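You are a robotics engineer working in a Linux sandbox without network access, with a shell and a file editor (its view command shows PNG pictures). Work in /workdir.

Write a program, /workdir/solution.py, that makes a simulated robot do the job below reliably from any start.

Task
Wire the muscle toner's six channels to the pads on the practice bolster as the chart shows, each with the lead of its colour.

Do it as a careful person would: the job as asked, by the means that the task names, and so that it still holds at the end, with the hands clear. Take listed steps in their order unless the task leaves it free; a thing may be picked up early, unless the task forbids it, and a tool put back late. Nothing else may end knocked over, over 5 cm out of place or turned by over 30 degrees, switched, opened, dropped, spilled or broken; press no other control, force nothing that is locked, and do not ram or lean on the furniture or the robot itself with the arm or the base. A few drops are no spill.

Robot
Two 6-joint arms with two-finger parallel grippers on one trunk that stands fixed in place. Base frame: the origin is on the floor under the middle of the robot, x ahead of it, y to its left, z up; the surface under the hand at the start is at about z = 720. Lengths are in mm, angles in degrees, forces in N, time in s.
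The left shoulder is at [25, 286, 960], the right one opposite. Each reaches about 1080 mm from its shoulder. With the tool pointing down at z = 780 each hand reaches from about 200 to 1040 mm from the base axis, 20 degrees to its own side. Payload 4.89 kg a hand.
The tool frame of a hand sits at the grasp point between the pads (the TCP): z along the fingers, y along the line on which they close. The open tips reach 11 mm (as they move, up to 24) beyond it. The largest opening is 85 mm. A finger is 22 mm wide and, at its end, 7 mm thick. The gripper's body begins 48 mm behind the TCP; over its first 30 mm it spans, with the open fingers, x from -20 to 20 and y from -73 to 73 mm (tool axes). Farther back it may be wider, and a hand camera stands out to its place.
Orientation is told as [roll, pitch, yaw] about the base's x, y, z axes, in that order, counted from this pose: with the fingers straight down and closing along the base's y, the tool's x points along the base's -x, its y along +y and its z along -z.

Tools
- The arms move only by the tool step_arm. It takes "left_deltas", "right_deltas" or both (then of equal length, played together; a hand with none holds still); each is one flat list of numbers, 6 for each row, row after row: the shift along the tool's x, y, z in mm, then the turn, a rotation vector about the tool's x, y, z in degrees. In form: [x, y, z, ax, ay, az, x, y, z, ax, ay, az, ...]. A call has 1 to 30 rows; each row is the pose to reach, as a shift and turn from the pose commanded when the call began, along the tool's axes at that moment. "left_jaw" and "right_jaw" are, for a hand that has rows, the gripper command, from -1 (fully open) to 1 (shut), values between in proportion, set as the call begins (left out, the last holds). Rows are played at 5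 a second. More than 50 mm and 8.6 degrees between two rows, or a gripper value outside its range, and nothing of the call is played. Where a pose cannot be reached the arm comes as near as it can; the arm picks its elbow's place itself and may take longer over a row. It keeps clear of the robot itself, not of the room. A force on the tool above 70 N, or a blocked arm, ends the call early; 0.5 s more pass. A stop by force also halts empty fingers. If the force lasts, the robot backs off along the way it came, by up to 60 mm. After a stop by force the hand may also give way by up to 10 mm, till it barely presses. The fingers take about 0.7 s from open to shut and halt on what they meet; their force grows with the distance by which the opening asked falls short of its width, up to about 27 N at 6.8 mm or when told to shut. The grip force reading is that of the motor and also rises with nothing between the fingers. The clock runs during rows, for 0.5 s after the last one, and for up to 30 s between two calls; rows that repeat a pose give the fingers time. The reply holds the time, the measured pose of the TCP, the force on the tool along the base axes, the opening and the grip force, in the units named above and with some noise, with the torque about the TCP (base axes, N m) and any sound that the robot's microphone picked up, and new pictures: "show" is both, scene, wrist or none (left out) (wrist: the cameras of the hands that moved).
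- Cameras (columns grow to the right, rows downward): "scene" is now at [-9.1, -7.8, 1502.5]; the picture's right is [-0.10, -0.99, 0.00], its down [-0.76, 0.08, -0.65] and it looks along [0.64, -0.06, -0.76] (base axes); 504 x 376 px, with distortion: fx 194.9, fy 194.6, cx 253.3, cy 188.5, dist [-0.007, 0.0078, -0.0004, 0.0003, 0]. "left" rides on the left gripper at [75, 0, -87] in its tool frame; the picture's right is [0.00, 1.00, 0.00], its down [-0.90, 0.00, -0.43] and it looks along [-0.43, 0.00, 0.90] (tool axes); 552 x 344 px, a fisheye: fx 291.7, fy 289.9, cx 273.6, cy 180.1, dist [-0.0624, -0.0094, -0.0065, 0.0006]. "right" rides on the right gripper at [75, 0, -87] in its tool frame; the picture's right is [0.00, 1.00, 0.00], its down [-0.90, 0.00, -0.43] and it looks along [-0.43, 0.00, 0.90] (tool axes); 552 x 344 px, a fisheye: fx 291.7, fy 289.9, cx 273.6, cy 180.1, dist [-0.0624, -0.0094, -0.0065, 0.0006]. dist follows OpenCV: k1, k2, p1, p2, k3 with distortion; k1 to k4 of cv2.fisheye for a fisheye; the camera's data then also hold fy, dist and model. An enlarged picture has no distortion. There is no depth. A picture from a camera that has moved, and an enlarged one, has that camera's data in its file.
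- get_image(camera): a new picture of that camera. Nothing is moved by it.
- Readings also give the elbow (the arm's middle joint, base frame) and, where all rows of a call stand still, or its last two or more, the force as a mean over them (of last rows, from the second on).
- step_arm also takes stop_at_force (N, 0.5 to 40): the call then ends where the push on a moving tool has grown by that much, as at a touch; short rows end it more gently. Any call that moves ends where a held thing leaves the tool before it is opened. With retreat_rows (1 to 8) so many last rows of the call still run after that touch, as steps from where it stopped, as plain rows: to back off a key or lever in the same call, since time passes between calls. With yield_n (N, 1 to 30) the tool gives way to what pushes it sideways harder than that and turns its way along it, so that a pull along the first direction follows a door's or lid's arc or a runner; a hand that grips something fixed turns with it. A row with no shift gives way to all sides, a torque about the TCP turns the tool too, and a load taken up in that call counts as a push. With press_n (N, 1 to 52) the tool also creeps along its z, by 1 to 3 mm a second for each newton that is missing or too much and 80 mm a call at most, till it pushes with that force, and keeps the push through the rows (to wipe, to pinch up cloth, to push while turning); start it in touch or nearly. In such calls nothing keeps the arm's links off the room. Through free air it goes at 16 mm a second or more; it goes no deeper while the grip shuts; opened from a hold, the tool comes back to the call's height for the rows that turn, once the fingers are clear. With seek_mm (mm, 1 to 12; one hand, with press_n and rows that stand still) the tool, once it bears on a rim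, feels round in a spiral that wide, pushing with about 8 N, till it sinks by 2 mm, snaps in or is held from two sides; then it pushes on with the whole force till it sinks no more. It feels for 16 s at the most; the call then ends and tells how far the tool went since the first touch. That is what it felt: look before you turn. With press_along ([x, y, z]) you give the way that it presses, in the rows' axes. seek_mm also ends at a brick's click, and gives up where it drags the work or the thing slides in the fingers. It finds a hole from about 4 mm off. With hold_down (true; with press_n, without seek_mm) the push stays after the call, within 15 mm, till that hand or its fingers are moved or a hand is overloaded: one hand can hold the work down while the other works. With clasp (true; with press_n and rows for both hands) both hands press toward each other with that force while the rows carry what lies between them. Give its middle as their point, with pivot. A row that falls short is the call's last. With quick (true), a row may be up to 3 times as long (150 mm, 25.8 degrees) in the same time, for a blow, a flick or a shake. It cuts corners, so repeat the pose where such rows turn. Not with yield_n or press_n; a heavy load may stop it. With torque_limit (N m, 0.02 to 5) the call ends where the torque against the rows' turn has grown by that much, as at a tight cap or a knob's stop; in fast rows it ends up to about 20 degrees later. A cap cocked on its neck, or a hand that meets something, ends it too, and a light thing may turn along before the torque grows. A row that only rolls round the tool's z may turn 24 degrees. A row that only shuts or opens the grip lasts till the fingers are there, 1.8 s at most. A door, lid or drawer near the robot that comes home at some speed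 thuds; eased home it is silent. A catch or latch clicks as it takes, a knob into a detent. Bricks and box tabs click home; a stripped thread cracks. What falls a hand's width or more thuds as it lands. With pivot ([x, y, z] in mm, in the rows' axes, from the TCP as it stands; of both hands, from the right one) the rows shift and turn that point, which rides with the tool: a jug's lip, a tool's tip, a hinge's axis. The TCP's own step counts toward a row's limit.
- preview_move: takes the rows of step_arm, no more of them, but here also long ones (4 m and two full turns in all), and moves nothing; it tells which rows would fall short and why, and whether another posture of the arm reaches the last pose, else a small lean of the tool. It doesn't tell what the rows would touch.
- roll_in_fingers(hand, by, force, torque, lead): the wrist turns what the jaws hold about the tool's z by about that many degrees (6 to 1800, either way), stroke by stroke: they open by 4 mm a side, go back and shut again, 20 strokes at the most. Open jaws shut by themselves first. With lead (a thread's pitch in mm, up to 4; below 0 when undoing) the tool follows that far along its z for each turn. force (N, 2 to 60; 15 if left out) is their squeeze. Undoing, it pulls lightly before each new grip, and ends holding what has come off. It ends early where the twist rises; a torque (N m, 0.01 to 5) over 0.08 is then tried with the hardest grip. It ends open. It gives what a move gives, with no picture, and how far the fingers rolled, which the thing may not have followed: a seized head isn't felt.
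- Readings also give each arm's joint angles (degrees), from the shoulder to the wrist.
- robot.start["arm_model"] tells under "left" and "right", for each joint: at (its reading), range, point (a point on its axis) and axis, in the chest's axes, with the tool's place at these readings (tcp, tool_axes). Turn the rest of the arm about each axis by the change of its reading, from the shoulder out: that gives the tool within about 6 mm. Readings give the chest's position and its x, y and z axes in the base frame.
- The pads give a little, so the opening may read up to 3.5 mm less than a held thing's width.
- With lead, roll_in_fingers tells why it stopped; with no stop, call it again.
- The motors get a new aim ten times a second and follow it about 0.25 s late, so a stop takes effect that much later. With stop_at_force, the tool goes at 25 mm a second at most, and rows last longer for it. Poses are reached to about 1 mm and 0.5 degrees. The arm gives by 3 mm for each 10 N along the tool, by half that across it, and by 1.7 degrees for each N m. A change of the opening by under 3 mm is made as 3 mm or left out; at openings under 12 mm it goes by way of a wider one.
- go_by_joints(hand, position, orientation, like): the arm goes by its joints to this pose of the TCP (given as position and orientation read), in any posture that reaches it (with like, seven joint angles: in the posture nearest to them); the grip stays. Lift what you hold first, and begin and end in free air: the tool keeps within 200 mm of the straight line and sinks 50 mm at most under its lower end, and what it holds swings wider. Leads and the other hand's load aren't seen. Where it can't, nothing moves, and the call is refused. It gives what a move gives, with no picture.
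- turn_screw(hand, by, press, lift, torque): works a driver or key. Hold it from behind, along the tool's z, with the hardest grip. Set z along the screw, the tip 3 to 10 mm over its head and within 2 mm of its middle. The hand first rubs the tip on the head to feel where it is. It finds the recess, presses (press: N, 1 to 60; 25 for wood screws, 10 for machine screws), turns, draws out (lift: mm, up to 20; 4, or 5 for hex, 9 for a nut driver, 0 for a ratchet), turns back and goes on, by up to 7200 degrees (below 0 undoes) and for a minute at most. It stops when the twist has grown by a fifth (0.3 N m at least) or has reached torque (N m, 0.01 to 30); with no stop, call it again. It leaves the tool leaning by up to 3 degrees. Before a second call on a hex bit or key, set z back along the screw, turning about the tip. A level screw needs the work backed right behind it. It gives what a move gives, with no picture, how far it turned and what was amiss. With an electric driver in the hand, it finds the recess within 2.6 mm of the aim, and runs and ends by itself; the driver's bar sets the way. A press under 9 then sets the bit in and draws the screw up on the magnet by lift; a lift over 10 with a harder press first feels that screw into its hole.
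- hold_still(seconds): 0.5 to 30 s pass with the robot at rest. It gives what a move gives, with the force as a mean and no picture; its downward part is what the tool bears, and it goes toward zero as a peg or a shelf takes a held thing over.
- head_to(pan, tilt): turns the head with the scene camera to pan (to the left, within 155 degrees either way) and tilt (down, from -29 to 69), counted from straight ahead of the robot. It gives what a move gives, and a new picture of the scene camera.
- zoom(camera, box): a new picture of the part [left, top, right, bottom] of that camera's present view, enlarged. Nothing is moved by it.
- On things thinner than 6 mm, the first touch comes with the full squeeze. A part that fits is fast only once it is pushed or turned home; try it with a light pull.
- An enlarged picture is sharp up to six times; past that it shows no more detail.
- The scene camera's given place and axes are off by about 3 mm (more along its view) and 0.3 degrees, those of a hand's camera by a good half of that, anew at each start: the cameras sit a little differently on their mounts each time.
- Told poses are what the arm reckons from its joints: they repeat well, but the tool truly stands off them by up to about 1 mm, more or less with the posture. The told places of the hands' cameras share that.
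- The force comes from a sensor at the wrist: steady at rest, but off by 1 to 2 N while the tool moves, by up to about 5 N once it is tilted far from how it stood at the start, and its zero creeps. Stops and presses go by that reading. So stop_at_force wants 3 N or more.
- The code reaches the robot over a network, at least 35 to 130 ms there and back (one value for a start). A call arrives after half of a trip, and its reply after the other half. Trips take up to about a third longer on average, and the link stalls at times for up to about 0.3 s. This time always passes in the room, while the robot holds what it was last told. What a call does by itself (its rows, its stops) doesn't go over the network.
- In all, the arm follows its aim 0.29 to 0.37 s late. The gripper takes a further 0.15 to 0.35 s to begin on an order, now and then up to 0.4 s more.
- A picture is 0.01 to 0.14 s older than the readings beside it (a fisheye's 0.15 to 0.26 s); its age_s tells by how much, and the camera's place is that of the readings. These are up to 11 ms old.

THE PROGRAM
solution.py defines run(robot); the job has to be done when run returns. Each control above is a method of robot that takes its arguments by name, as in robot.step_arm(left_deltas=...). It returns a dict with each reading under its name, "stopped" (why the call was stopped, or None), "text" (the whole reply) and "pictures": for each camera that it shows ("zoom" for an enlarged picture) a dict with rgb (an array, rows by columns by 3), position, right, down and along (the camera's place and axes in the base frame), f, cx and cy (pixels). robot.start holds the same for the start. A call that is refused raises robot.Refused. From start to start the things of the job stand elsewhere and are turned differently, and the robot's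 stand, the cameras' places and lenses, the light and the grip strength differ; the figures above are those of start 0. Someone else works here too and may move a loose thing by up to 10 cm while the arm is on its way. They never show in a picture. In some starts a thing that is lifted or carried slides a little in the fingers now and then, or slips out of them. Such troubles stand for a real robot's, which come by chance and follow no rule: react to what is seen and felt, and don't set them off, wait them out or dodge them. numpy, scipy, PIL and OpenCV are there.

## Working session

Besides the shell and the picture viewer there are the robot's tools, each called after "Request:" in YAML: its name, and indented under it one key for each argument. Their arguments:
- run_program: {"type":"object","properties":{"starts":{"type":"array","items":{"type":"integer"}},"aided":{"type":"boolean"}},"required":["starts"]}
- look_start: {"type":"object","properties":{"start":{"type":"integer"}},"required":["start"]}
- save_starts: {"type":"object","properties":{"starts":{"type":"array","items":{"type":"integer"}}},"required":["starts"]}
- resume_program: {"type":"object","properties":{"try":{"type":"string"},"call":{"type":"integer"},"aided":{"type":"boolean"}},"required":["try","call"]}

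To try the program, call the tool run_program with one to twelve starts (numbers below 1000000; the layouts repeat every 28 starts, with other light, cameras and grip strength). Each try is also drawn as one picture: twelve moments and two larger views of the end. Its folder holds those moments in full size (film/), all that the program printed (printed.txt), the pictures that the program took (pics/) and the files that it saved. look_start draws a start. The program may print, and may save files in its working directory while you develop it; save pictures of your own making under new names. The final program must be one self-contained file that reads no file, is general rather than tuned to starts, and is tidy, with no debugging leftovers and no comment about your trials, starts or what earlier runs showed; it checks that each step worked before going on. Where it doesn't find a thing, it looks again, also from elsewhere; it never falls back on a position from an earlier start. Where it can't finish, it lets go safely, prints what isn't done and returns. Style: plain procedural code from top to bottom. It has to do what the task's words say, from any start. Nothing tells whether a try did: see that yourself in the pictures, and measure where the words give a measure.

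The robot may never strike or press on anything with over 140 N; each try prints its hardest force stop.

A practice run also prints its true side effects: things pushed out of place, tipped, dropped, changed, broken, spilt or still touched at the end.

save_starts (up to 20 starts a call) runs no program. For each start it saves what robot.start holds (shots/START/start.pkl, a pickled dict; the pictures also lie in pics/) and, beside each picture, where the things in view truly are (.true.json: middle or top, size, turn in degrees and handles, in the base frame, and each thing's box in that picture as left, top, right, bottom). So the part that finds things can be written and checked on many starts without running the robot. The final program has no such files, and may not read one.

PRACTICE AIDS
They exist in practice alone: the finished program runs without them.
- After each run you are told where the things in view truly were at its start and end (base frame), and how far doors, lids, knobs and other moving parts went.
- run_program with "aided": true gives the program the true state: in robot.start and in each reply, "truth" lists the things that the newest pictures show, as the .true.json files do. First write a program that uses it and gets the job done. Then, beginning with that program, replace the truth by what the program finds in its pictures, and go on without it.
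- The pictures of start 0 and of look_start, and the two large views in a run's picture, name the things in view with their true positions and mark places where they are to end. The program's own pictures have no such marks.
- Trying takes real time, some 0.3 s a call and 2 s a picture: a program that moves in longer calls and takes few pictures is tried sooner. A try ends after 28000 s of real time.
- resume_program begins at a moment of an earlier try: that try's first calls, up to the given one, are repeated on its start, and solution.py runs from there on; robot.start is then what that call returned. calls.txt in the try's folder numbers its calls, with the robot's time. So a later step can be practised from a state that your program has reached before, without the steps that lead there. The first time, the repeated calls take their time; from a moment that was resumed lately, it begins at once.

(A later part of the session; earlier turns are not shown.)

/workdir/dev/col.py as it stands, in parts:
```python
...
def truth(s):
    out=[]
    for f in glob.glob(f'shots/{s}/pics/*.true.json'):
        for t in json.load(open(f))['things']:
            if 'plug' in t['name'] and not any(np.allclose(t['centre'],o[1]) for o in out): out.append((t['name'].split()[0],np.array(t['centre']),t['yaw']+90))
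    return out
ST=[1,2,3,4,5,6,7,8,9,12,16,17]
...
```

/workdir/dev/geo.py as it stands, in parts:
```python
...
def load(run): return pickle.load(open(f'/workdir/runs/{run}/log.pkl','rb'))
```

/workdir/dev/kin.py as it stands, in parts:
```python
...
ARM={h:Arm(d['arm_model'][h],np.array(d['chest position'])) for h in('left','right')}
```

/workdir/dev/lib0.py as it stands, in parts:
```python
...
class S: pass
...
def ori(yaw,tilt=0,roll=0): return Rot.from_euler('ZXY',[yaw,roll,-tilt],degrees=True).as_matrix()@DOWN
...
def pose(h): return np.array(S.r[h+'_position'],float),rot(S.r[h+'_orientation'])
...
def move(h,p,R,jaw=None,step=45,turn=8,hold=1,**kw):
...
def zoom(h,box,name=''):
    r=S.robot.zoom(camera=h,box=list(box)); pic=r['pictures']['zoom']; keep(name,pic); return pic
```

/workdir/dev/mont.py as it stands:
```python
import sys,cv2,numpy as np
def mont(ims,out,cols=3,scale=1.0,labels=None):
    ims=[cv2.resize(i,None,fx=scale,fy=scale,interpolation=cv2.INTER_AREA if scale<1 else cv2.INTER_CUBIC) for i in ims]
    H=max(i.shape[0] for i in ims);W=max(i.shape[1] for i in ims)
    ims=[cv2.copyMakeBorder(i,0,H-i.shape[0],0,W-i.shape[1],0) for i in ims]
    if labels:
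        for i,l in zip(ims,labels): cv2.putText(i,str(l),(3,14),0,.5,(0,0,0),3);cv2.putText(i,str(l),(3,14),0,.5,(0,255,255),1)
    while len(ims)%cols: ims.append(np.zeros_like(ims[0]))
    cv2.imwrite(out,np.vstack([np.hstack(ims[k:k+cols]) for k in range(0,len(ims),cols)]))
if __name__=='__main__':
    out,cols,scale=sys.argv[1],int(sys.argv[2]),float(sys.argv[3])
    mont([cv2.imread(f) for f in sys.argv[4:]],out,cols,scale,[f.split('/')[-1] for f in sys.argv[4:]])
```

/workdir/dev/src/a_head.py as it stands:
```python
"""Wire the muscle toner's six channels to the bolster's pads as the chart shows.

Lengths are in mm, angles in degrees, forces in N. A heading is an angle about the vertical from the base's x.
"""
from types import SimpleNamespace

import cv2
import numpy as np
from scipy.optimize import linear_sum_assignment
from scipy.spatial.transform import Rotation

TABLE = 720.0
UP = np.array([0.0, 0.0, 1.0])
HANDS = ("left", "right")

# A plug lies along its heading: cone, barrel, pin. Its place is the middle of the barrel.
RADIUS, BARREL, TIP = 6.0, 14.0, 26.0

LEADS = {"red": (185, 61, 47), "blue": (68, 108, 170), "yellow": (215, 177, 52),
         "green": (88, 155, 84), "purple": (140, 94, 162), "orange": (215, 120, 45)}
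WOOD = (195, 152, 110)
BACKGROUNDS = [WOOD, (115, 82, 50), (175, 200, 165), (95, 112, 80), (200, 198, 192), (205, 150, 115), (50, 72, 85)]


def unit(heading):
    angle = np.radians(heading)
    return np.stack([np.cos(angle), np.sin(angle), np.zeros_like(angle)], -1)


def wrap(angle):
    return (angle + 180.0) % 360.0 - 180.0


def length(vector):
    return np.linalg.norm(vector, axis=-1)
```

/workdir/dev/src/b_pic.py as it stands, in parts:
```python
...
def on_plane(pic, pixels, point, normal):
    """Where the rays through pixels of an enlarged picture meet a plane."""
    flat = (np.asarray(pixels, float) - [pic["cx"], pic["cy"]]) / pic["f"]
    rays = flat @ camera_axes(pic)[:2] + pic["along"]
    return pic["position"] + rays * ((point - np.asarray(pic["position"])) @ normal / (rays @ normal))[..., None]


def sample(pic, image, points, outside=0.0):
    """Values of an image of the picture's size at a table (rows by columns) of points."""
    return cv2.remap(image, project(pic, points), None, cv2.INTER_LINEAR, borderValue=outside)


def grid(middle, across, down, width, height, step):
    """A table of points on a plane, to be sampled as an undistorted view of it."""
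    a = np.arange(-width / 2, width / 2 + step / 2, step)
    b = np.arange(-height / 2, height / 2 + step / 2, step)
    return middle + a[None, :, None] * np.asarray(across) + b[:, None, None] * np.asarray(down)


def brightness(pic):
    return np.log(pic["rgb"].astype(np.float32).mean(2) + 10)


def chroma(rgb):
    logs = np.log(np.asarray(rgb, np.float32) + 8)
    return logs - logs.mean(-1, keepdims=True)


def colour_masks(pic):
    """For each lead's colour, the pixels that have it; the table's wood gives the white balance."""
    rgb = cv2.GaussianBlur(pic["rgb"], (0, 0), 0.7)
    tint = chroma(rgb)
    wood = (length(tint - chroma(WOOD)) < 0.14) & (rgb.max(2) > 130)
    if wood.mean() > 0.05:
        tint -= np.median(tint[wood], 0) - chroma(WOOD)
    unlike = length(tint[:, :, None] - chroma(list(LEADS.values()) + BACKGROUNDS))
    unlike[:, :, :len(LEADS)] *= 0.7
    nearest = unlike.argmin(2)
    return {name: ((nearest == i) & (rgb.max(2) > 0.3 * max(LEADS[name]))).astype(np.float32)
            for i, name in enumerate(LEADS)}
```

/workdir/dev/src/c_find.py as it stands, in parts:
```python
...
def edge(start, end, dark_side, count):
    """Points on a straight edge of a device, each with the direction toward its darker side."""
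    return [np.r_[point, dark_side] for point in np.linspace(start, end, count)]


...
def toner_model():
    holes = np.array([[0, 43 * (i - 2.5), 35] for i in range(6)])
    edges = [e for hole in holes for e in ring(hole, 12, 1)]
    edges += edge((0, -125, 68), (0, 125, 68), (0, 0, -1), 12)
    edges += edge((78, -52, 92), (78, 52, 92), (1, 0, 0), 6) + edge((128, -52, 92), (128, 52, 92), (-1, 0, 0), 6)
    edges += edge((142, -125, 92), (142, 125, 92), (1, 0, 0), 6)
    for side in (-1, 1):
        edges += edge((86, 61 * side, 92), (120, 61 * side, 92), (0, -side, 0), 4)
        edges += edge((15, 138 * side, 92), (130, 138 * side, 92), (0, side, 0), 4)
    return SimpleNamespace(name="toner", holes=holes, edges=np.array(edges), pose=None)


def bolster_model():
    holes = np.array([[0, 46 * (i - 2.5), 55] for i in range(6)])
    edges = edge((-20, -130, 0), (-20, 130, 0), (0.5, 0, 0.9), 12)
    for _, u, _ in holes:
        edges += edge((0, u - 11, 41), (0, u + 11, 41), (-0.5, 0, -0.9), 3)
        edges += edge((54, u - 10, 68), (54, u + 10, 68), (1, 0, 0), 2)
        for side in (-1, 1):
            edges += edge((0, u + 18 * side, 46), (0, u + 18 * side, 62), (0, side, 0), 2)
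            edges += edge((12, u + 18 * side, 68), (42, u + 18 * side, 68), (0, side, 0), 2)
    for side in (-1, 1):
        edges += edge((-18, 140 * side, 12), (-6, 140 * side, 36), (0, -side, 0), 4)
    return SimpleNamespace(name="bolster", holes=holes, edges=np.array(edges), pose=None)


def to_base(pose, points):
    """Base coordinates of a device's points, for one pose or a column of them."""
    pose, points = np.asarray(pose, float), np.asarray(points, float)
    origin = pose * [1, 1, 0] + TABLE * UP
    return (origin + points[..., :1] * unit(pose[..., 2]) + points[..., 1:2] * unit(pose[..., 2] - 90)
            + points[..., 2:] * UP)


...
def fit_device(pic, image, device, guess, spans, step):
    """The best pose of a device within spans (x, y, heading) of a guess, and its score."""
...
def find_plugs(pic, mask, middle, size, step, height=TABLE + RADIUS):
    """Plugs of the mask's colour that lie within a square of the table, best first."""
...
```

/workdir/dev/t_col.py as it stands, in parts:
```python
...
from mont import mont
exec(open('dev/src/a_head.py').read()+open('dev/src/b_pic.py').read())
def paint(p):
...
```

```bash
cd /workdir; python - <<'E'
s=open('dev/src/c_find.py').read()
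s=s.replace("edge((78, -52, 92), (78, 52, 92), (1, 0, 0), 6) + edge((128, -52, 92), (128, 52, 92)","edge((82, -52, 92), (82, 52, 92), (1, 0, 0), 6) + edge((132, -52, 92), (132, 52, 92)")
s=s.replace("edge((142, -125, 92), (142, 125, 92)","edge((148, -125, 92), (148, 125, 92)").replace("edge((86, 61 * side, 92), (120, 61 * side, 92)","edge((90, 61.5 * side, 92), (124, 61.5 * side, 92)")
s=s.replace("edge((54, u - 10, 68), (54, u + 10, 68)","edge((56, u - 10, 68), (56, u + 10, 68)").replace("edge((-18, 140 * side, 12), (-6, 140 * side, 36)","edge((-18, 143 * side, 12), (-6, 143 * side, 36)")
open('dev/src/c_find.py','w').write(s)
E
cat > dev/t_plug.py <<'E'
exec(open('dev/t_dev.py').read().split("if __name__")[0])
for s in ST:
    L=load(f'011_start{s}'); Tr=truth(s)
    for k,step in ((3,1.5),(8,1.),(12,.6)):
        p=L[k][1]; t=time.time(); M=colour_masks(p); line=''
        for c in LEADS:
            P=find_plugs(p,M[c],np.array([580,-190,0]),600,step)
            line+=' |'+c[0]
            for q in P[:4]:
                d=[(length((q.place-X)[:2]),wrap(q.heading-y)) for n,X,y in Tr if n==c]
                e=min(d) if d else (99,0)
                line+=' %.2f'%q.score+('(%.0f,%.0f)'%e if e[0]<20 else '?')
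        print('%2d %2d %.1fs'%(s,k,time.time()-t),line)
E
python dev/t_plug.py
```

```text
 1  3 1.0s  |r 0.80(9,-1) 0.80(11,-2) |b 0.51(9,-6) 0.50(8,10) |y 0.71(10,4) 0.70(8,3) |g 0.70(11,0) 0.68(10,0) |p 0.83(10,-1) 0.82(11,-2) 0.50? 0.48? |o 0.80? 0.74? 0.73? 0.64?
 1  8 1.6s  |r 0.90(4,-1) 0.88(4,2) |b 0.79(4,2) 0.77(4,2) |y 0.88(5,-1) 0.87(6,0) |g 0.91(4,0) 0.89(4,0) |p 0.87(3,-1) 0.86(4,-2) 0.49? 0.44? |o 0.88? 0.79? 0.75? 0.63?
 1 12 2.0s  |r 0.95(3,-1) 0.90(3,2) |b 0.90(3,2) 0.89(3,2) |y 0.94(4,-1) 0.90(4,0) 0.49(8,-9) |g |p 0.92(3,-1) 0.91(4,2) 0.90(4,2) 0.43? |o
 2  3 1.1s  |r 0.83(10,1) 0.83(10,0) 0.44? 0.41? |b 0.71(14,-178) 0.58(17,3) |y 0.74(11,3) 0.69(11,-1) |g 0.68(11,3) 0.67(11,-5) |p 0.83(10,1) 0.78(9,0) 0.77(9,0) 0.54? |o 0.76? 0.70?
 2  8 2.1s  |r 0.45? 0.45? 0.45? 0.44? |b 0.77(2,178) 0.76(1,179) 0.41? 0.41? |y 0.84(3,-1) 0.64(8,-1) |g 0.84(2,-1) 0.82(1,-1) |p 0.78(2,0) 0.77(2,0) 0.57? 0.51? |o 0.79? 0.56?
 2 12 2.3s  |r 0.93(2,0) 0.88(2,0) 0.58(17,1) 0.45? |b 0.92(1,179) 0.88(2,178) 0.47? 0.44? |y |g 0.94(1,-1) 0.43? |p 0.92(2,1) 0.58(1,-12) |o 0.81? 0.78? 0.70? 0.41?
 3  3 1.0s  |r 0.80(6,2) 0.80(9,0) |b 0.69(8,-7) 0.61(10,-3) |y 0.75(7,2) 0.72(10,-2) |g 0.71(6,3) 0.69(5,3) |p 0.88(6,1) 0.87(7,1) 0.44? 0.40? |o 0.79? 0.78?
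 3  8 2.3s  |r 0.90(2,-2) 0.88(2,0) |b 0.82(3,1) 0.71(4,-3) |y 0.89(2,2) 0.86(3,2) 0.43? |g 0.86(2,-1) 0.84(2,-1) |p 0.88(1,1) 0.88(2,1) 0.43? 0.42? |o 0.90? 0.89? 0.44? 0.43?
 3 12 1.3s  |r |b |y 0.61(2,2) |g 0.62(2,-5) |p 0.91(1,1) 0.91(2,1) 0.41? |o 0.79?
 4  3 1.0s  |r 0.84(5,0) 0.83(4,0) |b 0.65(1,-3) 0.64(6,-3) |y 0.79(4,2) 0.79(3,-1) |g 0.74(4,2) 0.71(5,2) |p 0.83(4,1) 0.82(6,-2) 0.43? 0.42? |o 0.85? 0.84?
 4  8 2.1s  |r 0.89(2,0) 0.89(1,0) |b 0.76(2,1) 0.73(1,1) |y 0.86(6,-1) 0.85(7,-1) 0.84(5,-2) 0.41? |g 0.83(4,2) 0.80(3,-2) |p 0.82(5,-2) 0.79(3,1) 0.46? 0.45? |o 0.54? 0.50? 0.50? 0.48?
 4 12 2.4s  |r 0.92(2,0) 0.91(3,0) 0.71(9,-180) 0.40? |b 0.93(3,1) 0.90(1,1) |y |g 0.92(3,2) |p 0.57(5,173) |o 0.80? 0.70? 0.45? 0.44?
 5  3 0.7s  |r 0.81(7,1) 0.80(7,1) |b 0.61(8,-3) 0.60(9,6) |y 0.75(8,179) 0.69(9,-175) 0.59? 0.56? |g 0.75(7,2) 0.74(6,2) |p 0.85(7,0) 0.81(7,-2) 0.50? 0.48? |o 0.79? 0.77?
 5  8 1.8s  |r 0.88(3,-3) 0.87(2,1) |b 0.71(1,2) 0.69(2,-3) 0.42? |y 0.84(4,179) 0.80(4,-179) 0.73? 0.71? |g 0.81(1,2) 0.80(2,-2) |p 0.84(1,-2) 0.57? 0.56? 0.40(17,178) |o 0.85? 0.83?
 5 12 2.4s  |r 0.92(2,1) 0.92(3,1) |b 0.88(1,-2) 0.86(2,1) |y |g 0.91(1,2) 0.90(0,2) |p 0.92(1,-2) 0.90(1,-2) 0.90(2,0) 0.40(19,178) |o 0.94? 0.81?
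 6  3 1.2s  |r 0.82(9,3) 0.81(9,-1) |b 0.60(10,5) 0.58(8,5) |y 0.64(9,-1) 0.61(10,-1) |g 0.73(6,-1) 0.72(9,-5) 0.56? 0.50? |p 0.86(8,-2) 0.86(9,-2) |o 0.65? 0.57?
 6  8 2.2s  |r 0.88(1,-1) 0.87(1,-1) |b 0.80(2,1) 0.77(2,1) |y 0.78(4,3) 0.71(7,-1) |g 0.82(1,-1) 0.78(1,-1) 0.52? 0.51? |p 0.86(2,-2) 0.85(2,-2) 0.66(5,-2) 0.41(18,178) |o 0.70? 0.66?
 6 12 2.4s  |r 0.93(1,-1) 0.82(2,-1) |b 0.90(2,1) |y 0.76(2,-1) |g 0.91(1,-1) 0.90(1,-1) 0.61? 0.59? |p 0.75(1,-2) 0.54? 0.48? 0.42? |o 0.93? 0.78? 0.40?
 7  3 0.8s  |r 0.83(12,-1) 0.82(14,-1) 0.41? |b 0.58(19,178) 0.55(15,-2) |y 0.75(14,3) 0.63(13,-3) 0.43? |g 0.73(13,0) 0.72(13,0) |p 0.84(14,-3) 0.68? 0.63? 0.61(15,4) |o 0.79? 0.74? 0.65?
 7  8 2.4s  |r 0.48(2,-1) 0.44? |b 0.79(3,-2) 0.74(2,2) |y 0.85(4,-1) 0.66(2,1) |g 0.80(2,0) 0.80(1,4) |p 0.72? 0.65? 0.64? 0.63? |o 0.88? 0.81? 0.44? 0.40?
 7 12 1.7s  |r 0.40? 0.40? |b 0.90(2,-2) 0.89(1,-2) |y |g 0.92(1,0) |p 0.90(1,1) 0.62(1,4) 0.57? 0.40(10,-8) |o 0.89? 0.88? 0.74? 0.41?
 8  3 1.1s  |r 0.83(8,3) 0.83(7,0) |b 0.69(9,-3) 0.65(10,5) |y 0.75(7,-4) 0.73(8,0) 0.41? |g 0.77(8,0) 0.75(7,-1) |p 0.83(10,-1) 0.71(10,5) 0.43? 0.41? |o 0.81? 0.78?
 8  8 2.9s  |r 0.88(3,0) 0.88(3,-1) |b 0.88(3,1) 0.81(4,1) |y 0.88(5,0) 0.79(4,0) 0.45? 0.40? |g 0.85(3,-1) 0.83(4,0) |p 0.87(2,1) 0.85(4,-1) 0.44? 0.43? |o 0.86? 0.77? 0.40?
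 8 12 1.8s  |r 0.95(2,-1) 0.93(2,0) |b 0.91(2,1) |y |g 0.93(2,0) 0.92(2,-1) |p 0.91(3,-1) 0.89(1,1) |o 0.92? 0.61?
 9  3 1.6s  |r 0.83(2,2) 0.83(2,-2) 0.47? |b 0.66(6,2) 0.65(3,1) |y 0.77(2,-1) 0.76(5,-1) |g 0.79(4,1) 0.76(4,1) 0.58? 0.49? |p 0.85(4,1) 0.84(6,-3) 0.83(6,-3) 0.40? |o 0.80? 0.79? 0.62?
 9  8 3.0s  |r 0.90(4,-2) 0.42? |b 0.68(4,-3) 0.65(4,-6) |y 0.87(4,-1) 0.87(5,-1) |g 0.83(5,1) 0.82(5,1) 0.52? 0.46? |p 0.87(3,1) 0.87(2,1) 0.83(1,-3) 0.42? |o 0.87? 0.76? 0.66? 0.57?
 9 12 2.5s  |r 0.93(1,-2) 0.63(19,-2) |b 0.88(2,1) 0.84(2,-2) |y |g 0.92(3,1) 0.91(3,1) 0.62? 0.59? |p 0.91(1,1) 0.69(0,-3) 0.40? |o 0.91? 0.88? 0.45? 0.44?
12  3 0.9s  |r 0.81(10,-1) 0.79(12,0) |b 0.64(7,-2) 0.62(9,0) |y 0.41(6,0) |g 0.71(7,1) 0.70(4,0) |p 0.83(8,1) 0.83(7,1) 0.67(2,-3) |o 0.55? 0.46? 0.45?
12  8 1.9s  |r 0.88(4,-1) 0.87(4,0) |b 0.72(4,4) 0.65(4,-2) |y 0.72(6,0) 0.68(6,4) |g 0.76(3,0) 0.72(5,-3) |p 0.86(3,1) 0.85(3,-3) 0.83(8,-3) 0.42? |o 0.56? 0.56? 0.44?
12 12 1.9s  |r 0.92(3,0) 0.88(1,-1) |b 0.89(2,0) 0.86(3,-2) |y |g 0.90(4,1) 0.86(2,0) |p 0.90(2,1) 0.73(1,-3) 0.44? |o 0.93? 0.81? 0.43?
16  3 0.8s  |r 0.85(8,1) 0.81(9,1) |b 0.57(7,1) 0.57(6,2) |y 0.74(5,-3) 0.72(5,2) |g 0.76(8,1) 0.76(7,4) |p 0.84(6,0) 0.84(7,1) |o 0.67? 0.65?
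16  8 1.4s  |r |b 0.73(1,-3) 0.72(2,-2) |y 0.85(1,1) 0.47? |g 0.84(2,-3) 0.83(2,0) |p 0.86(2,-4) 0.85(2,0) 0.76(9,-3) 0.44? |o 0.81?
16 12 1.6s  |r |b 0.89(1,1) 0.89(2,-2) |y 0.40(0,-2) |g 0.94(2,0) 0.91(1,1) |p 0.92(1,1) |o 0.81? 0.79? 0.76? 0.40?
17  3 1.0s  |r 0.81(10,1) 0.78(9,5) |b 0.45(13,13) 0.43(11,8) |y 0.56(10,4) 0.53(10,7) |g 0.68(10,3) 0.67(10,3) |p 0.83(8,2) 0.83(8,2) 0.83(9,-1) |o 0.56? 0.54?
17  8 1.5s  |r 0.90(3,1) 0.86(3,1) |b 0.76(2,1) 0.76(2,-4) |y 0.66(5,-5) 0.56(7,4) |g 0.79(3,3) 0.77(3,3) |p 0.88(3,-1) 0.87(2,-2) 0.87(2,-2) 0.42? |o 0.87? 0.57?
17 12 1.6s  |r 0.92(3,1) |b |y 0.54(5,0) |g 0.90(3,-1) 0.89(4,-1) |p 0.93(4,-1) 0.83(3,2) 0.76(4,-2) 0.41(18,178) |o 0.92?
```

```bash
cd /workdir; cat > dev/t_top.py <<'E'
exec(open('dev/t_dev.py').read().split("if __name__")[0])
ims=[]
for s in ST:
    L=load(f'011_start{s}'); p=L[8][1]; Tr=truth(s); c=np.mean([X for n,X,y in Tr],0)+unit(-45)*40
    g=grid(np.r_[c[:2],726],unit(-135),unit(135),400,330,.8)
    ims.append(sample(p,p['rgb'],g)[...,::-1].copy())
mont(ims,'v/a.png',3,1,ST)
E
python dev/t_top.py
```

```text
(no output)
```

View /workdir/v/a.png

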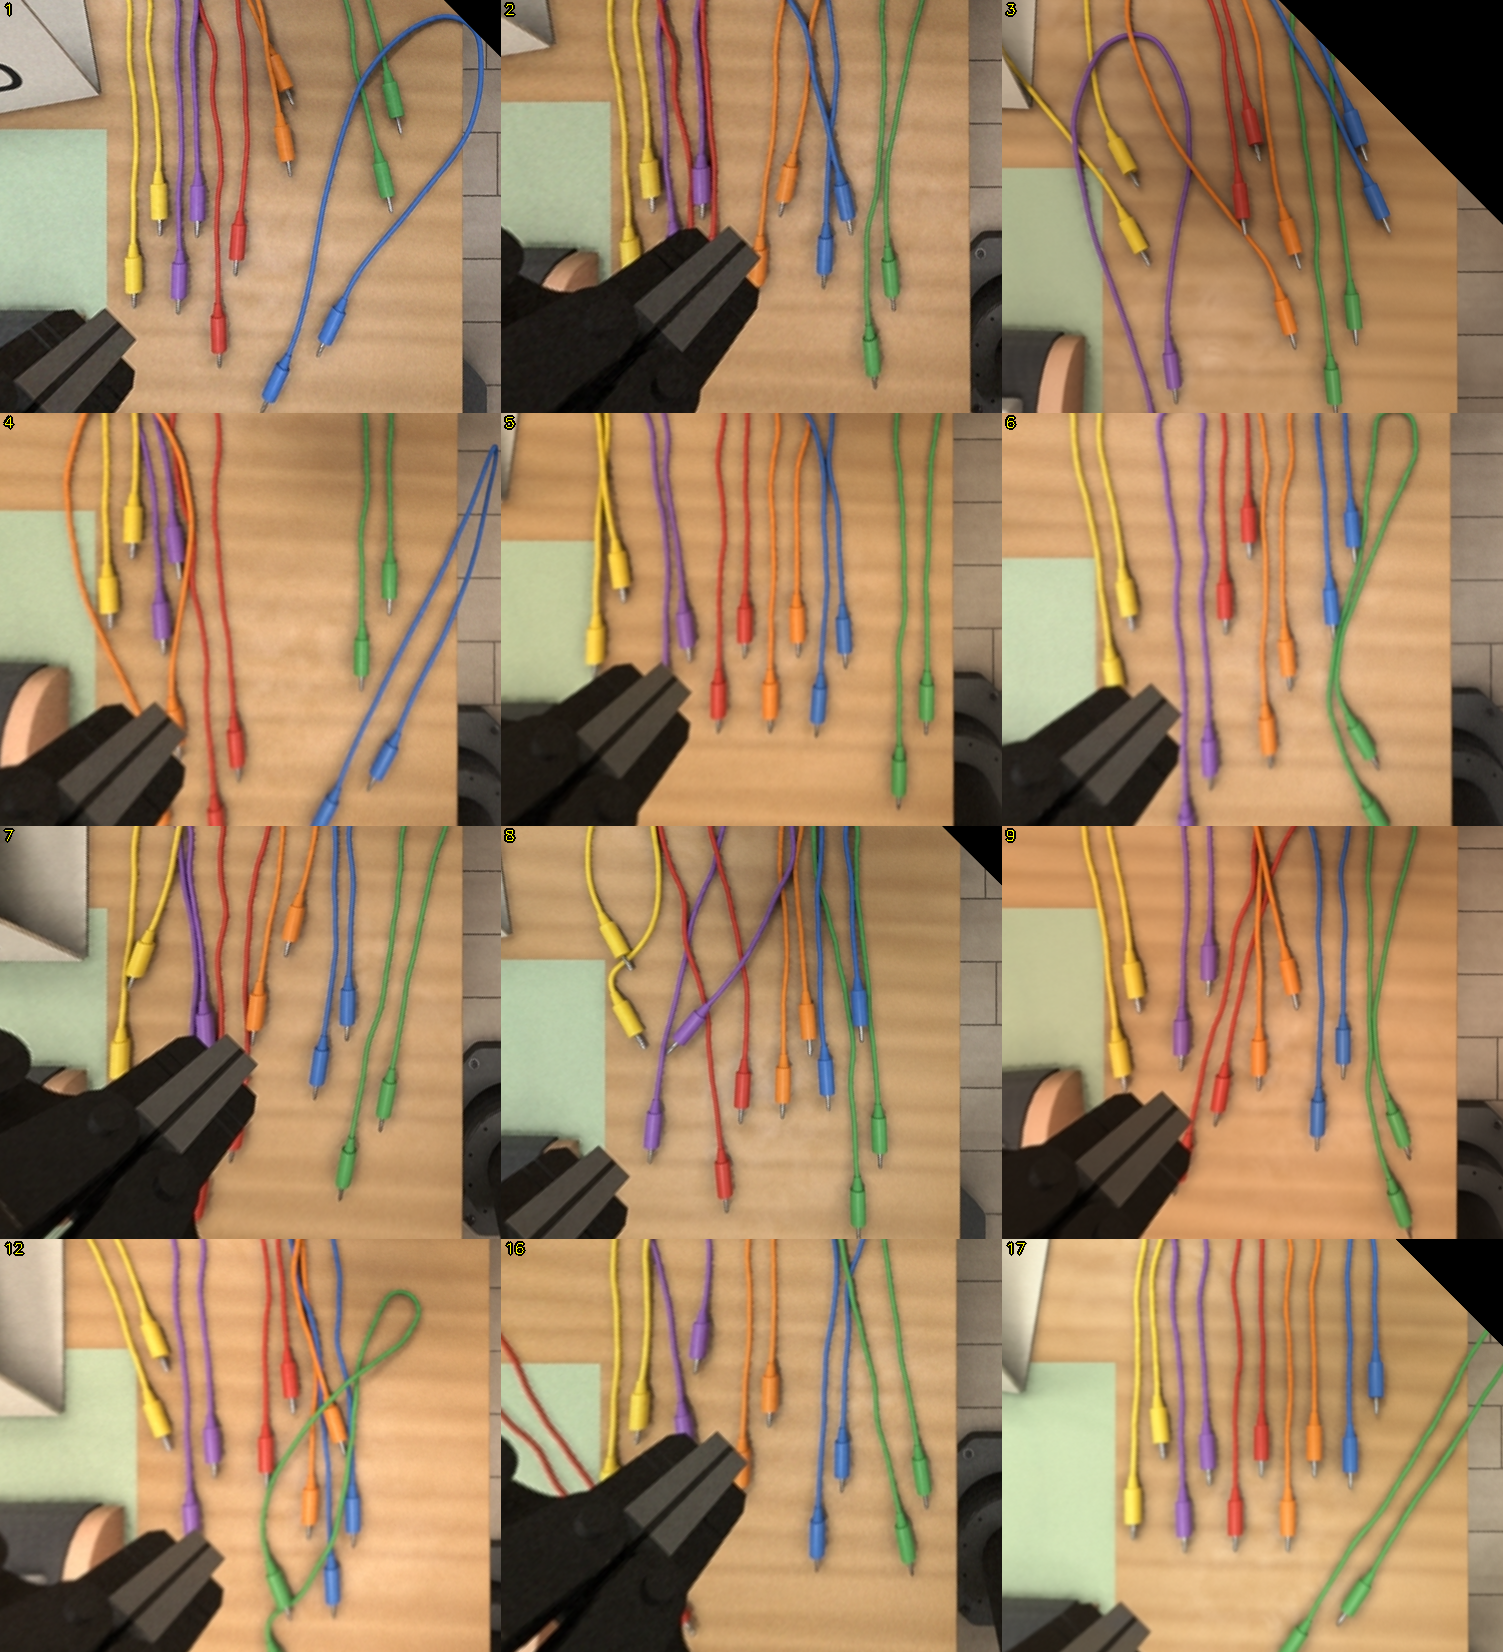

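```bash
cd /workdir; cat >> dev/src/c_find.py <<'E'
# ---------------------------------------------------------------- reading the chart

def chart_bars(pic):
    """Pixels of the left and right end of each coloured bar on the chart, from the top row down."""
    paper = ((length(chroma(pic["rgb"])) < 0.2) & (pic["rgb"].max(2) > 110)).astype(np.float32)
    bars = {}
    for colour, mask in colour_masks(pic).items():
        count, labels, stats, _ = cv2.connectedComponentsWithStats(mask.astype(np.uint8))
        longest = 25
        for i in np.flatnonzero(stats[1:, 4] > 25) + 1:
            blob = (labels == i).astype(np.uint8)
            margin = cv2.dilate(blob, None, iterations=4) > cv2.dilate(blob, None, iterations=2)
            pixels = np.argwhere(blob)[:, ::-1].astype(float)
            middle = pixels.mean(0)
            _, spread, axes = np.linalg.svd(pixels - middle, full_matrices=False)
            along = axes[0] * np.sign(axes[0, 0])
            reach = (pixels - middle) @ along
            if paper[margin].mean() > 0.5 and spread[0] > 8 * spread[1] and np.ptp(reach) > longest:
                longest = np.ptp(reach)
                close = abs((pixels - middle) @ axes[1]) < 1
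                bars[colour] = middle + np.outer([reach[close].min(), reach[close].max()], along)
    return dict(sorted(bars.items(), key=lambda bar: bar[1][:, 1].mean()))


E
cat > dev/t_chart.py <<'E'
exec(open('dev/t_dev.py').read().split("if __name__")[0])
from geo import tri
import pickle
for s in ST:
    L=load(f'011_start{s}'); p=L[1][1]; b=chart_bars(p); print(s,list(b),[round(float(length(v[1]-v[0]))) for v in b.values()])
L=load('011_start2'); 
mont([L[k][1]['rgb'][...,::-1].copy() for k in (1,3,7,10)],'v/a.png',2,1.4)
E
python dev/t_chart.py
```

```text
1 ['red', 'blue', 'yellow', 'green', 'purple', 'orange'] [227, 225, 222, 220, 220, 215]
2 ['red', 'blue', 'yellow', 'green', 'purple', 'orange'] [204, 202, 201, 199, 199, 196]
3 ['red', 'blue', 'yellow', 'green', 'purple', 'orange'] [173, 184, 194, 195, 195, 192]
4 ['red', 'blue', 'yellow', 'green', 'purple', 'orange'] [190, 188, 187, 185, 185, 144]
5 ['red', 'blue', 'yellow', 'green'] [177, 175, 174, 173]
6 ['red', 'blue', 'yellow', 'green', 'purple', 'orange'] [180, 179, 178, 177, 177, 174]
7 ['red', 'blue', 'yellow', 'green', 'purple', 'orange'] [197, 195, 193, 192, 192, 189]
8 ['red', 'blue', 'yellow', 'green', 'purple', 'orange'] [219, 217, 215, 213, 212, 208]
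9 ['red', 'blue', 'yellow', 'green', 'purple', 'orange'] [160, 159, 157, 156, 157, 154]
12 ['red', 'blue', 'yellow', 'green', 'purple', 'orange'] [199, 197, 195, 193, 193, 190]
16 ['red', 'blue', 'yellow', 'green', 'purple', 'orange'] [198, 196, 194, 193, 193, 190]
17 ['red', 'blue', 'yellow', 'green', 'purple', 'orange'] [186, 184, 182, 181, 182, 177]
```

View /workdir/v/a.png

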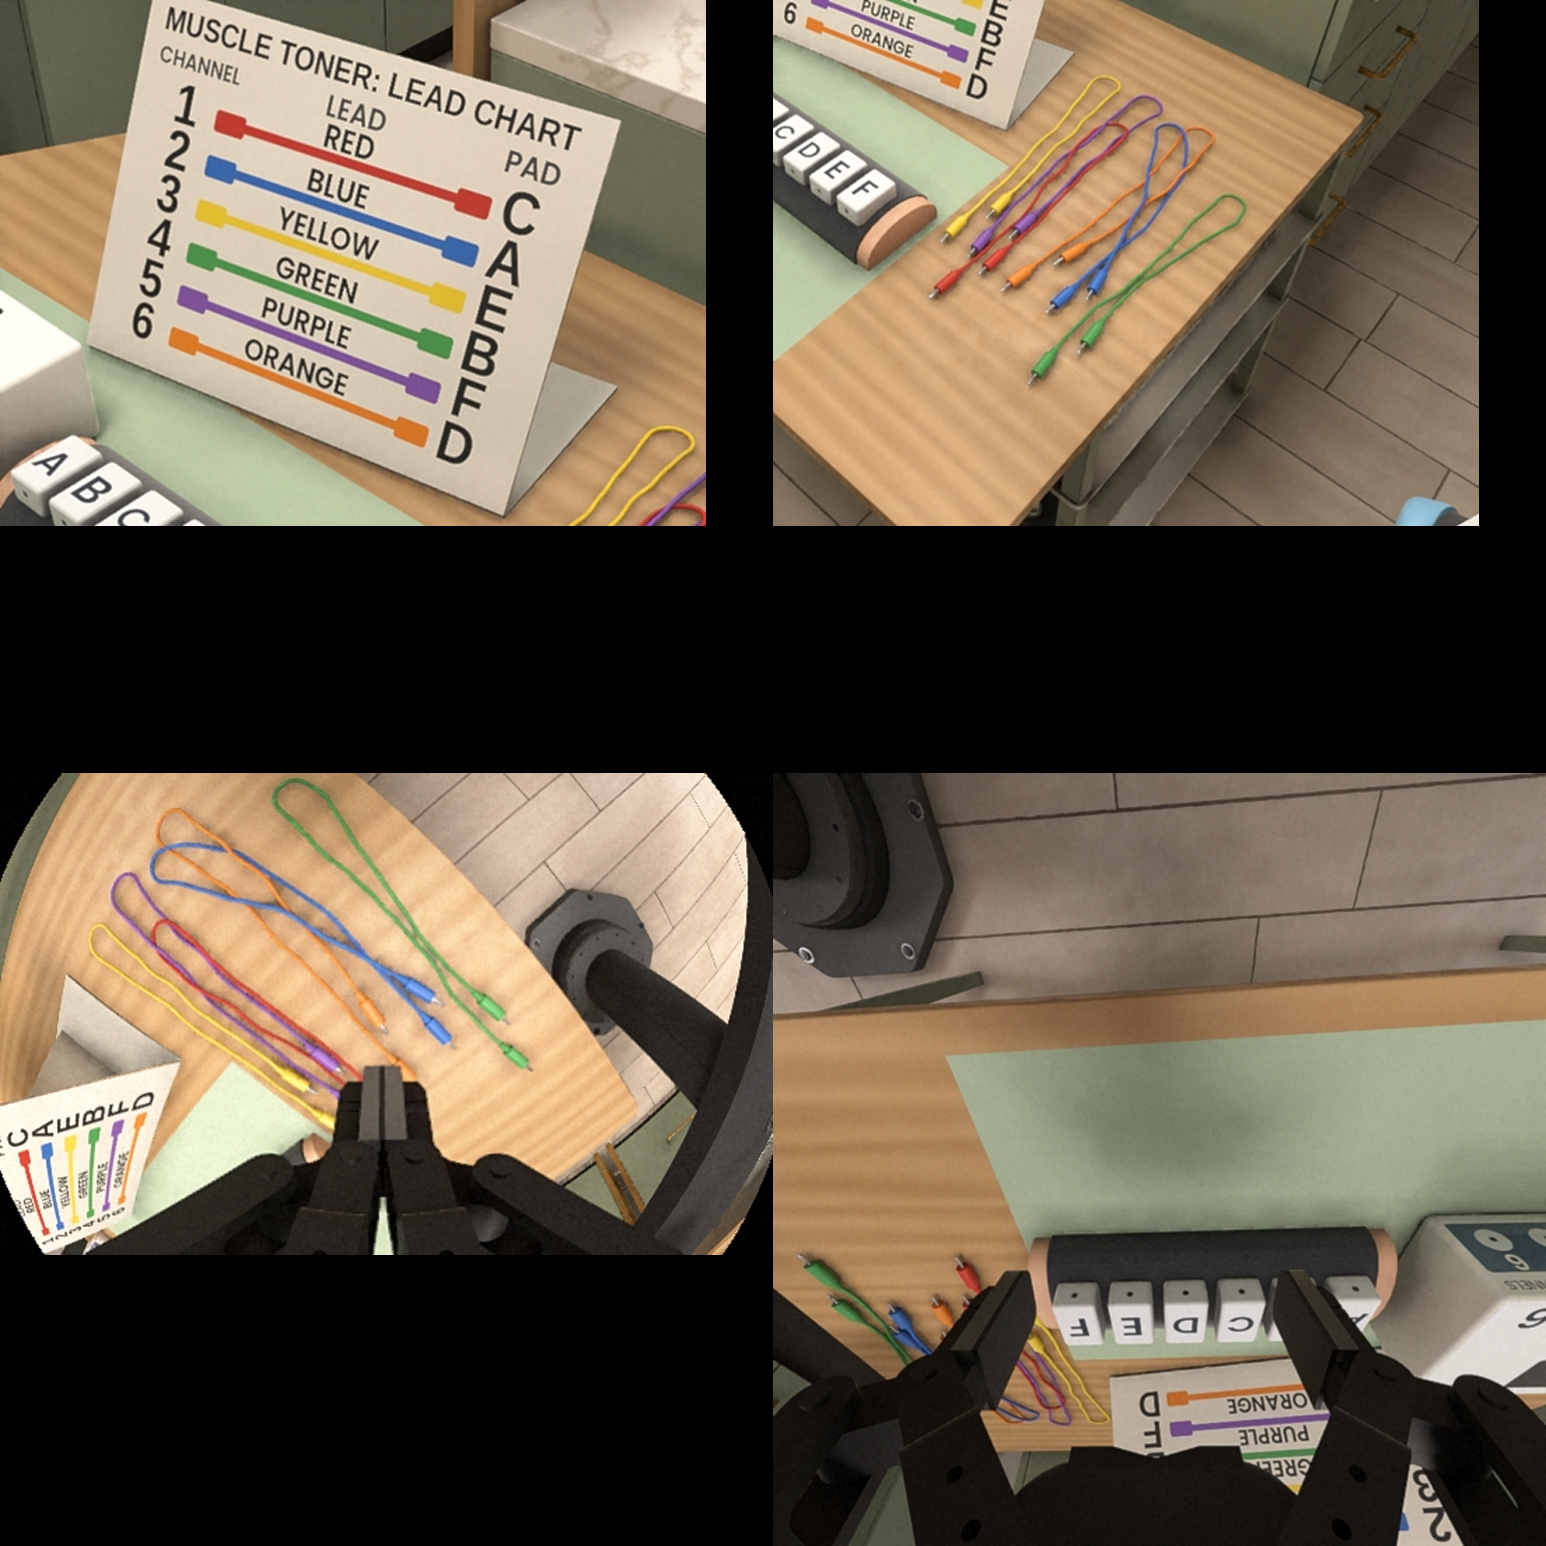

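```bash
cd /workdir; cat > dev/t_chart2.py <<'E'
exec(open('dev/t_dev.py').read().split("if __name__")[0])
L=load('011_start2'); p=L[1][1]
bl,br=on_plane(p,(np.array([[88,346],[503,515]])+.5)/1.4-.5,UP*720,UP); u=(br-bl)/length(br-bl)
tr=on_plane(p,(np.array([620,121])+.5)/1.4-.5,br,u); v=(tr-br)/length(tr-br); n=np.cross(u,v); o=(bl+br)/2
print(bl,br,length(br-bl),tr,length(tr-br),np.degrees(np.arccos(v[2])),np.degrees(np.arctan2(u[1],u[0]))+90)
for c,e in chart_bars(p).items():
    X=on_plane(p,e,o,n)-o; print(c,(X@u).round(1),(X@v).round(1))
print('foot',(on_plane(p,np.array([617,385])/1.4,UP*720,UP)-br)@np.cross(UP,u))
g=grid(o+v*150,u,-v,440,320,.5); cv2.imwrite('v/a.png',sample(p,p['rgb'],g)[...,::-1])
E
python dev/t_chart2.py
```

```text
[1085.43881945  233.54242226  720.        ] [ 847.68389721 -106.59009466  720.        ] 414.9910024630469 [ 970.68221963 -192.5667512   978.87934078] 299.23082373404077 30.10024108580313 -34.953808054650736
red [-125.1  127. ] [215.  214.4]
blue [-125.4  126.6] [179.1 178.4]
yellow [-125.6  126.6] [143.2 142.4]
green [-125.3  126.7] [107.2 106.5]
purple [-126.2  127.6] [71.4 70.5]
orange [-125.7  126.3] [35.5 34.5]
foot 190.5336469363708
```

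View /workdir/v/a.png

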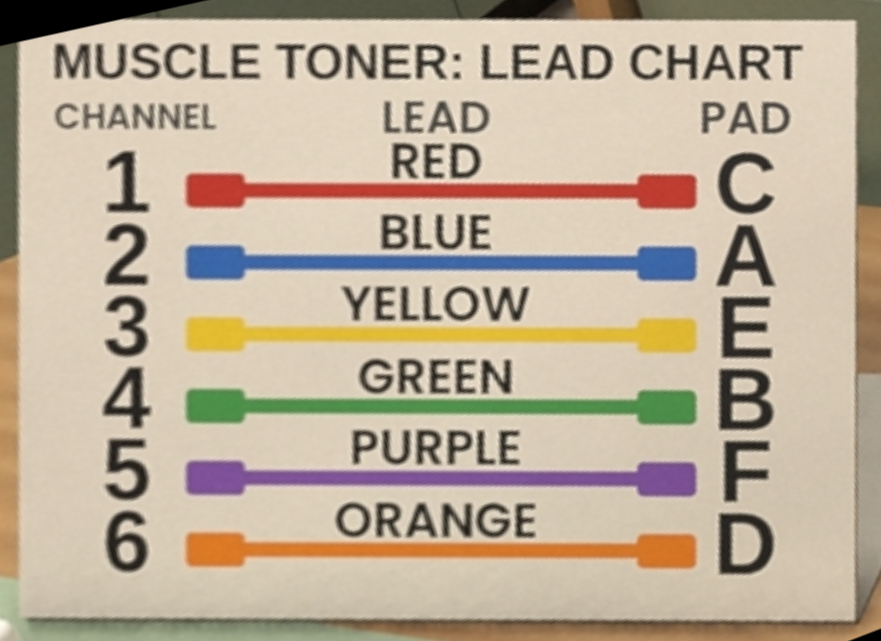

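```bash
cd /workdir; python - <<'E'
s=open('dev/src/c_find.py').read()
s=s[:s.index('# ---------------------------------------------------------------- reading the chart')]
s=s.replace('''def to_base(pose, points):''','''def on_chart(across, height):
    """A point of the chart's board, which leans back by 30 degrees."""
    return np.array([0.5 * height, across, 0.866 * height])


def chart_model():
    rows = 215.0 - 36 * np.arange(6)
    edges = edge(on_chart(-190, 0), on_chart(190, 0), on_chart(0, -1), 10)
    for row in rows:
        for side in (-1, 1):
            edges += edge(on_chart(-70, row + 3.5 * side), on_chart(70, row + 3.5 * side), on_chart(0, -side), 3)
            edges += edge(on_chart(-112, row + 8 * side), on_chart(112, row + 8 * side), on_chart(0, -side), 2)
            edges += edge(on_chart(127 * side, row - 3), on_chart(127 * side, row + 3), on_chart(-side, 0), 2)
    return SimpleNamespace(name="chart", rows=rows, edges=np.array(edges), pose=None)


def to_base(pose, points):''')
s+='''# ---------------------------------------------------------------- reading the chart

def letter_shape(pic, pose, middle, down):
    """The dark letter round a point of a device, cut out and scaled to a square; None if there is none."""
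    patch = sample(pic, brightness(pic), to_base(pose, grid(middle, (0, 1, 0), down, 42, 46, 0.5)))
    low, high = np.percentile(patch, [5, 75])
    ink = np.clip((high - patch) / max(high - low, 0.1), 0, 1)
    _, labels, stats, centres = cv2.connectedComponentsWithStats((ink > 0.45).astype(np.uint8))
    near = [i for i in range(1, len(stats)) if stats[i, 4] > 150 and length(centres[i] - (42, 46)) < 20]
    if not near:
        return None
    x, y, w, h, _ = stats[max(near, key=lambda i: stats[i, 4])]
    shape = cv2.GaussianBlur(cv2.resize(ink[y:y + h, x:x + w], (24, 24)), (0, 0), 1.2).ravel()
    return (shape - shape.mean()) / length(shape - shape.mean())


def read_chart(chart_pic, chart, pad_pic, bolster):
    """For each colour the number of its socket and of its pad (from 0), or None if the reading is unsure."""
    masks = colour_masks(chart_pic)
    bars = to_base(chart.pose, np.array([np.linspace(on_chart(-120, row), on_chart(120, row), 40) for row in chart.rows]))
    tints = np.array([sample(chart_pic, masks[colour], bars).mean(1) for colour in LEADS])
    wanted = [letter_shape(chart_pic, chart.pose, on_chart(152, row + 3.5), on_chart(0, -1)) for row in chart.rows]
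    printed = [letter_shape(pad_pic, bolster.pose, hole + (27, 0, 13), (-1, 0, 0)) for hole in bolster.holes]
    if any(shape is None for shape in wanted + printed):
        return None
    likeness = np.array(wanted) @ np.array(printed).T
    sockets = linear_sum_assignment(-tints)[1]
    pads = linear_sum_assignment(-likeness)[1]
    print('likeness', likeness[range(6), pads].round(2), np.sort(likeness, 1)[:, -2].round(2), tints[range(6), sockets].round(2))  #D
    if tints[range(6), sockets].min() < 0.3 or likeness[range(6), pads].min() < 0.6:
        return None
    return {colour: (socket, pads[socket]) for colour, socket in zip(LEADS, sockets)}


'''
open('dev/src/c_find.py','w').write(s)
s=open('dev/src/b_pic.py').read()
s=s.replace('''def colour_masks(pic):''','''def paleness(pic):
    return -1.5 * length(chroma(cv2.GaussianBlur(pic["rgb"], (0, 0), 0.7)))


def colour_masks(pic):''')
open('dev/src/b_pic.py','w').write(s)
E
cat > dev/t_chart.py <<'E'
exec(open('dev/t_dev.py').read().split("if __name__")[0])
import pickle
D=pickle.load(open('dev/devs.pkl','rb'));C=chart_model();B=bolster_model()
for s in ST:
    L=load(f'011_start{s}'); t=time.time(); sc=L[0][1]
    p0,s0=fit_device(sc,paleness(sc),C,np.array([800,50,0.]),(420,550,90),12); t=time.time()-t
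    p=L[1][1]; C.pose,s1=fit_device(p,paleness(p),C,p0,(80,80,12),5); B.pose=D[s][1]
    D[s]=D[s][:2]+[C.pose]
    print(s,p0.round(1),round(s0,2),C.pose.round(1),round(s1,2),round(t,1)); r=read_chart(p,C,L[2][1],B); print('   ',r and ' '.join('%s%d%s'%(c[0],a+1,'ABCDEF'[b]) for c,(a,b) in r.items()))
pickle.dump(D,open('dev/devs.pkl','wb'))
E
python dev/t_chart.py
```

```text
1 [899.8 -49.8 -34.5] 0.14 [897.6 -50.4 -34.2] 0.72 2.8
    None
2 [969.5  65.8 -35.6] 0.15 [966.4  63.2 -35.3] 0.76 2.3
likeness [0.97 0.93 0.96 0.96 0.93 0.99] [ 0.56 -0.03  0.75  0.69  0.73  0.71] [1. 1. 1. 1. 1. 1.]
    r1C b2A y3E g4B p5F o6D
3 [ 984.5 -124.8  -47.3] 0.2 [ 981.4 -125.4  -46.9] 0.66 2.3
    None
4 [999.5 117.5 -45.8] 0.17 [995.8 115.6 -45.2] 0.68 2.2
likeness [0.98 0.95 0.96 0.96 0.91 0.98] [ 0.55 -0.04  0.71  0.69  0.69  0.7 ] [1.  1.  1.  1.  1.  0.8]
    r1C b2A y3E g4B p5F o6D
5 [989.8  17.8 -52.6] 0.12 [987.6  17.8 -52.5] 0.72 2.1
likeness [0.98 0.93 0.96 0.93 0.92 0.99] [ 0.6  -0.05  0.76  0.67  0.73  0.67] [1. 1. 1. 1. 1. 1.]
    r1C b2A y3E g4B p5F o6D
6 [1010.    72.5  -50.8] 0.1 [1004.7   69.4  -49.8] 0.73 2.1
likeness [0.99 0.94 0.97 0.97 0.92 0.98] [ 0.56 -0.04  0.73  0.71  0.71  0.68] [1. 1. 1. 1. 1. 1.]
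    r1C b2A y3E g4B p5F o6D
7 [926.   85.2 -45.4] 0.14 [923.5  83.7 -45. ] 0.69 2.4
    None
8 [946.2  -1.  -36.4] 0.13 [942.2  -2.9 -36.2] 0.74 2.3
likeness [0.98 0.94 0.96 0.97 0.91 0.99] [ 0.57 -0.07  0.73  0.68  0.67  0.69] [1. 1. 1. 1. 1. 1.]
    r1C b2A y3E g4B p5F o6D
9 [1046.    95.8  -56.1] 0.1 [1042.2   93.6  -55.9] 0.76 2.3
likeness [0.99 0.95 0.95 0.96 0.94 0.98] [ 0.56 -0.03  0.74  0.66  0.71  0.69] [1. 1. 1. 1. 1. 1.]
    r1C b2A y3E g4B p5F o6D
12 [944.   58.2 -44.7] 0.14 [941.2  57.  -44.2] 0.66 2.3
likeness [0.98 0.95 0.96 0.97 0.92 0.98] [ 0.54 -0.06  0.75  0.68  0.74  0.72] [1. 1. 1. 1. 1. 1.]
    r1C b2A y3E g4B p5F o6D
16 [1000.2  144.5  -36.2] 0.14 [996.2 142.3 -35.9] 0.75 2.3
likeness [0.98 0.95 0.97 0.97 0.92 0.99] [ 0.57 -0.02  0.72  0.68  0.67  0.72] [1. 1. 1. 1. 1. 1.]
    r1C b2A y3E g4B p5F o6D
17 [992.  -49.8 -54.2] 0.06 [986.1 -51.6 -53.4] 0.73 2.1
likeness [0.98 0.93 0.94 0.96 0.91 0.98] [ 0.56 -0.04  0.74  0.68  0.73  0.72] [1. 1. 1. 1. 1. 1.]
    r1C b2A y3E g4B p5F o6D
```

```bash
cd /workdir; cat runs/005_start0/calls.txt | tail -12; python - <<'E'
import sys; sys.path.insert(0,'dev')
from kin import *
for h in ARM: print(h,ARM[h].rng.tolist(),ARM[h].at, ARM[h].pt.round(0).tolist(), ARM[h].ax.round(2).tolist(),ARM[h].tcp)
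E
cat > dev/e8.py <<'E'
def run(robot):
    S.robot=robot; S.r=robot.start; h='right'
    a=unit(-48.6); u=unit(-138.6); H=np.array([725.6,160.3,774.9])+u*138; S.cmd=0
    def st(ds,y=0,z=0,**k):
        S.r=robot.step_arm(right_deltas=[float(v) for d in ds for v in [-d,y,z,0,0,0]],**k)
        r=S.r;p,R=pose('right');S.cmd+=ds[-1]; f=np.array(r['right_wrist_force'])
        ex=[l for l in r['text'].split('\n') if not l.startswith(('left','right','chest','head','time'))]
        print(ds,z,'cmd %.1f s %.2f z %.1f F %.1f Fz %.1f'%(S.cmd,(p+R[:,2]*19-H)@a,p[2],f@a,f[2]),r['right_orientation'][1],r['right_gripper_width'],ex)
    move('left',[600,400,1000],ori(0))
    p,R=pose(h); move(h,p+u*(138-1.3),R,hold=3)
    st([13,13]); zoom(h,[230,200,320,290])
    for k in range(14): st([2,2])
    zoom(h,[230,200,320,290])
    st([-5,-5]); st([0,0],z=3); st([0,0],z=3)
    for k in range(5): st([2,2])
    st([-5,-5],z=-6)
    for d in (10,15,20,30):
        st([-3,-3]); st([d,d,d]); st([-4,-4])
        if 'snap' in S.r['text']: break
    zoom(h,[230,200,320,290])
E
cat dev/lib0.py dev/e8.py > solution.py
```

```text
14 17.0 s step_arm
15 17.1 s zoom
16 17.2 s zoom
17 20.0 s step_arm
18 20.1 s zoom
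19 23.1 s step_arm
20 24.2 s step_arm
21 24.3 s zoom
22 24.4 s zoom
23 28.2 s step_arm
24 28.3 s get_image
25 28.4 s zoom
left [[-170.0, 170.0], [-95.0, 112.0], [2.0, 164.0], [-66.0, 273.0], [-170.0, 170.0], [-175.0, 175.0]] [ 14.59   7.55 100.41 107.93  89.96  14.61] [[60.0, 420.0, 960.0], [25.0, 286.0, 960.0], [112.0, 399.0, 1381.0], [473.0, 305.0, 1260.0], [441.0, 182.0, 1260.0], [538.0, 157.0, 1160.0]] [[0.0, 0.0, -1.0], [0.25, 0.97, 0.0], [0.25, 0.97, 0.0], [-0.25, -0.97, 0.0], [0.97, -0.25, -0.0], [0.0, 0.0, 1.0]] [ 538.   157.  1018.4]
right [[-170.0, 170.0], [-95.0, 112.0], [2.0, 164.0], [-66.0, 273.0], [-170.0, 170.0], [-175.0, 175.0]] [-4.91  8.14 90.09 98.22 89.98 -5.09] [[60.0, -420.0, 960.0], [72.0, -282.0, 960.0], [121.0, -418.0, 1381.0], [507.0, -451.0, 1325.0], [518.0, -325.0, 1325.0], [618.0, -333.0, 1225.0]] [[0.0, 0.0, 1.0], [0.09, 1.0, 0.0], [0.09, 1.0, 0.0], [-0.09, -1.0, 0.0], [-1.0, 0.09, 0.0], [-0.0, 0.0, -1.0]] [ 617.8 -333.4 1082.6]
```

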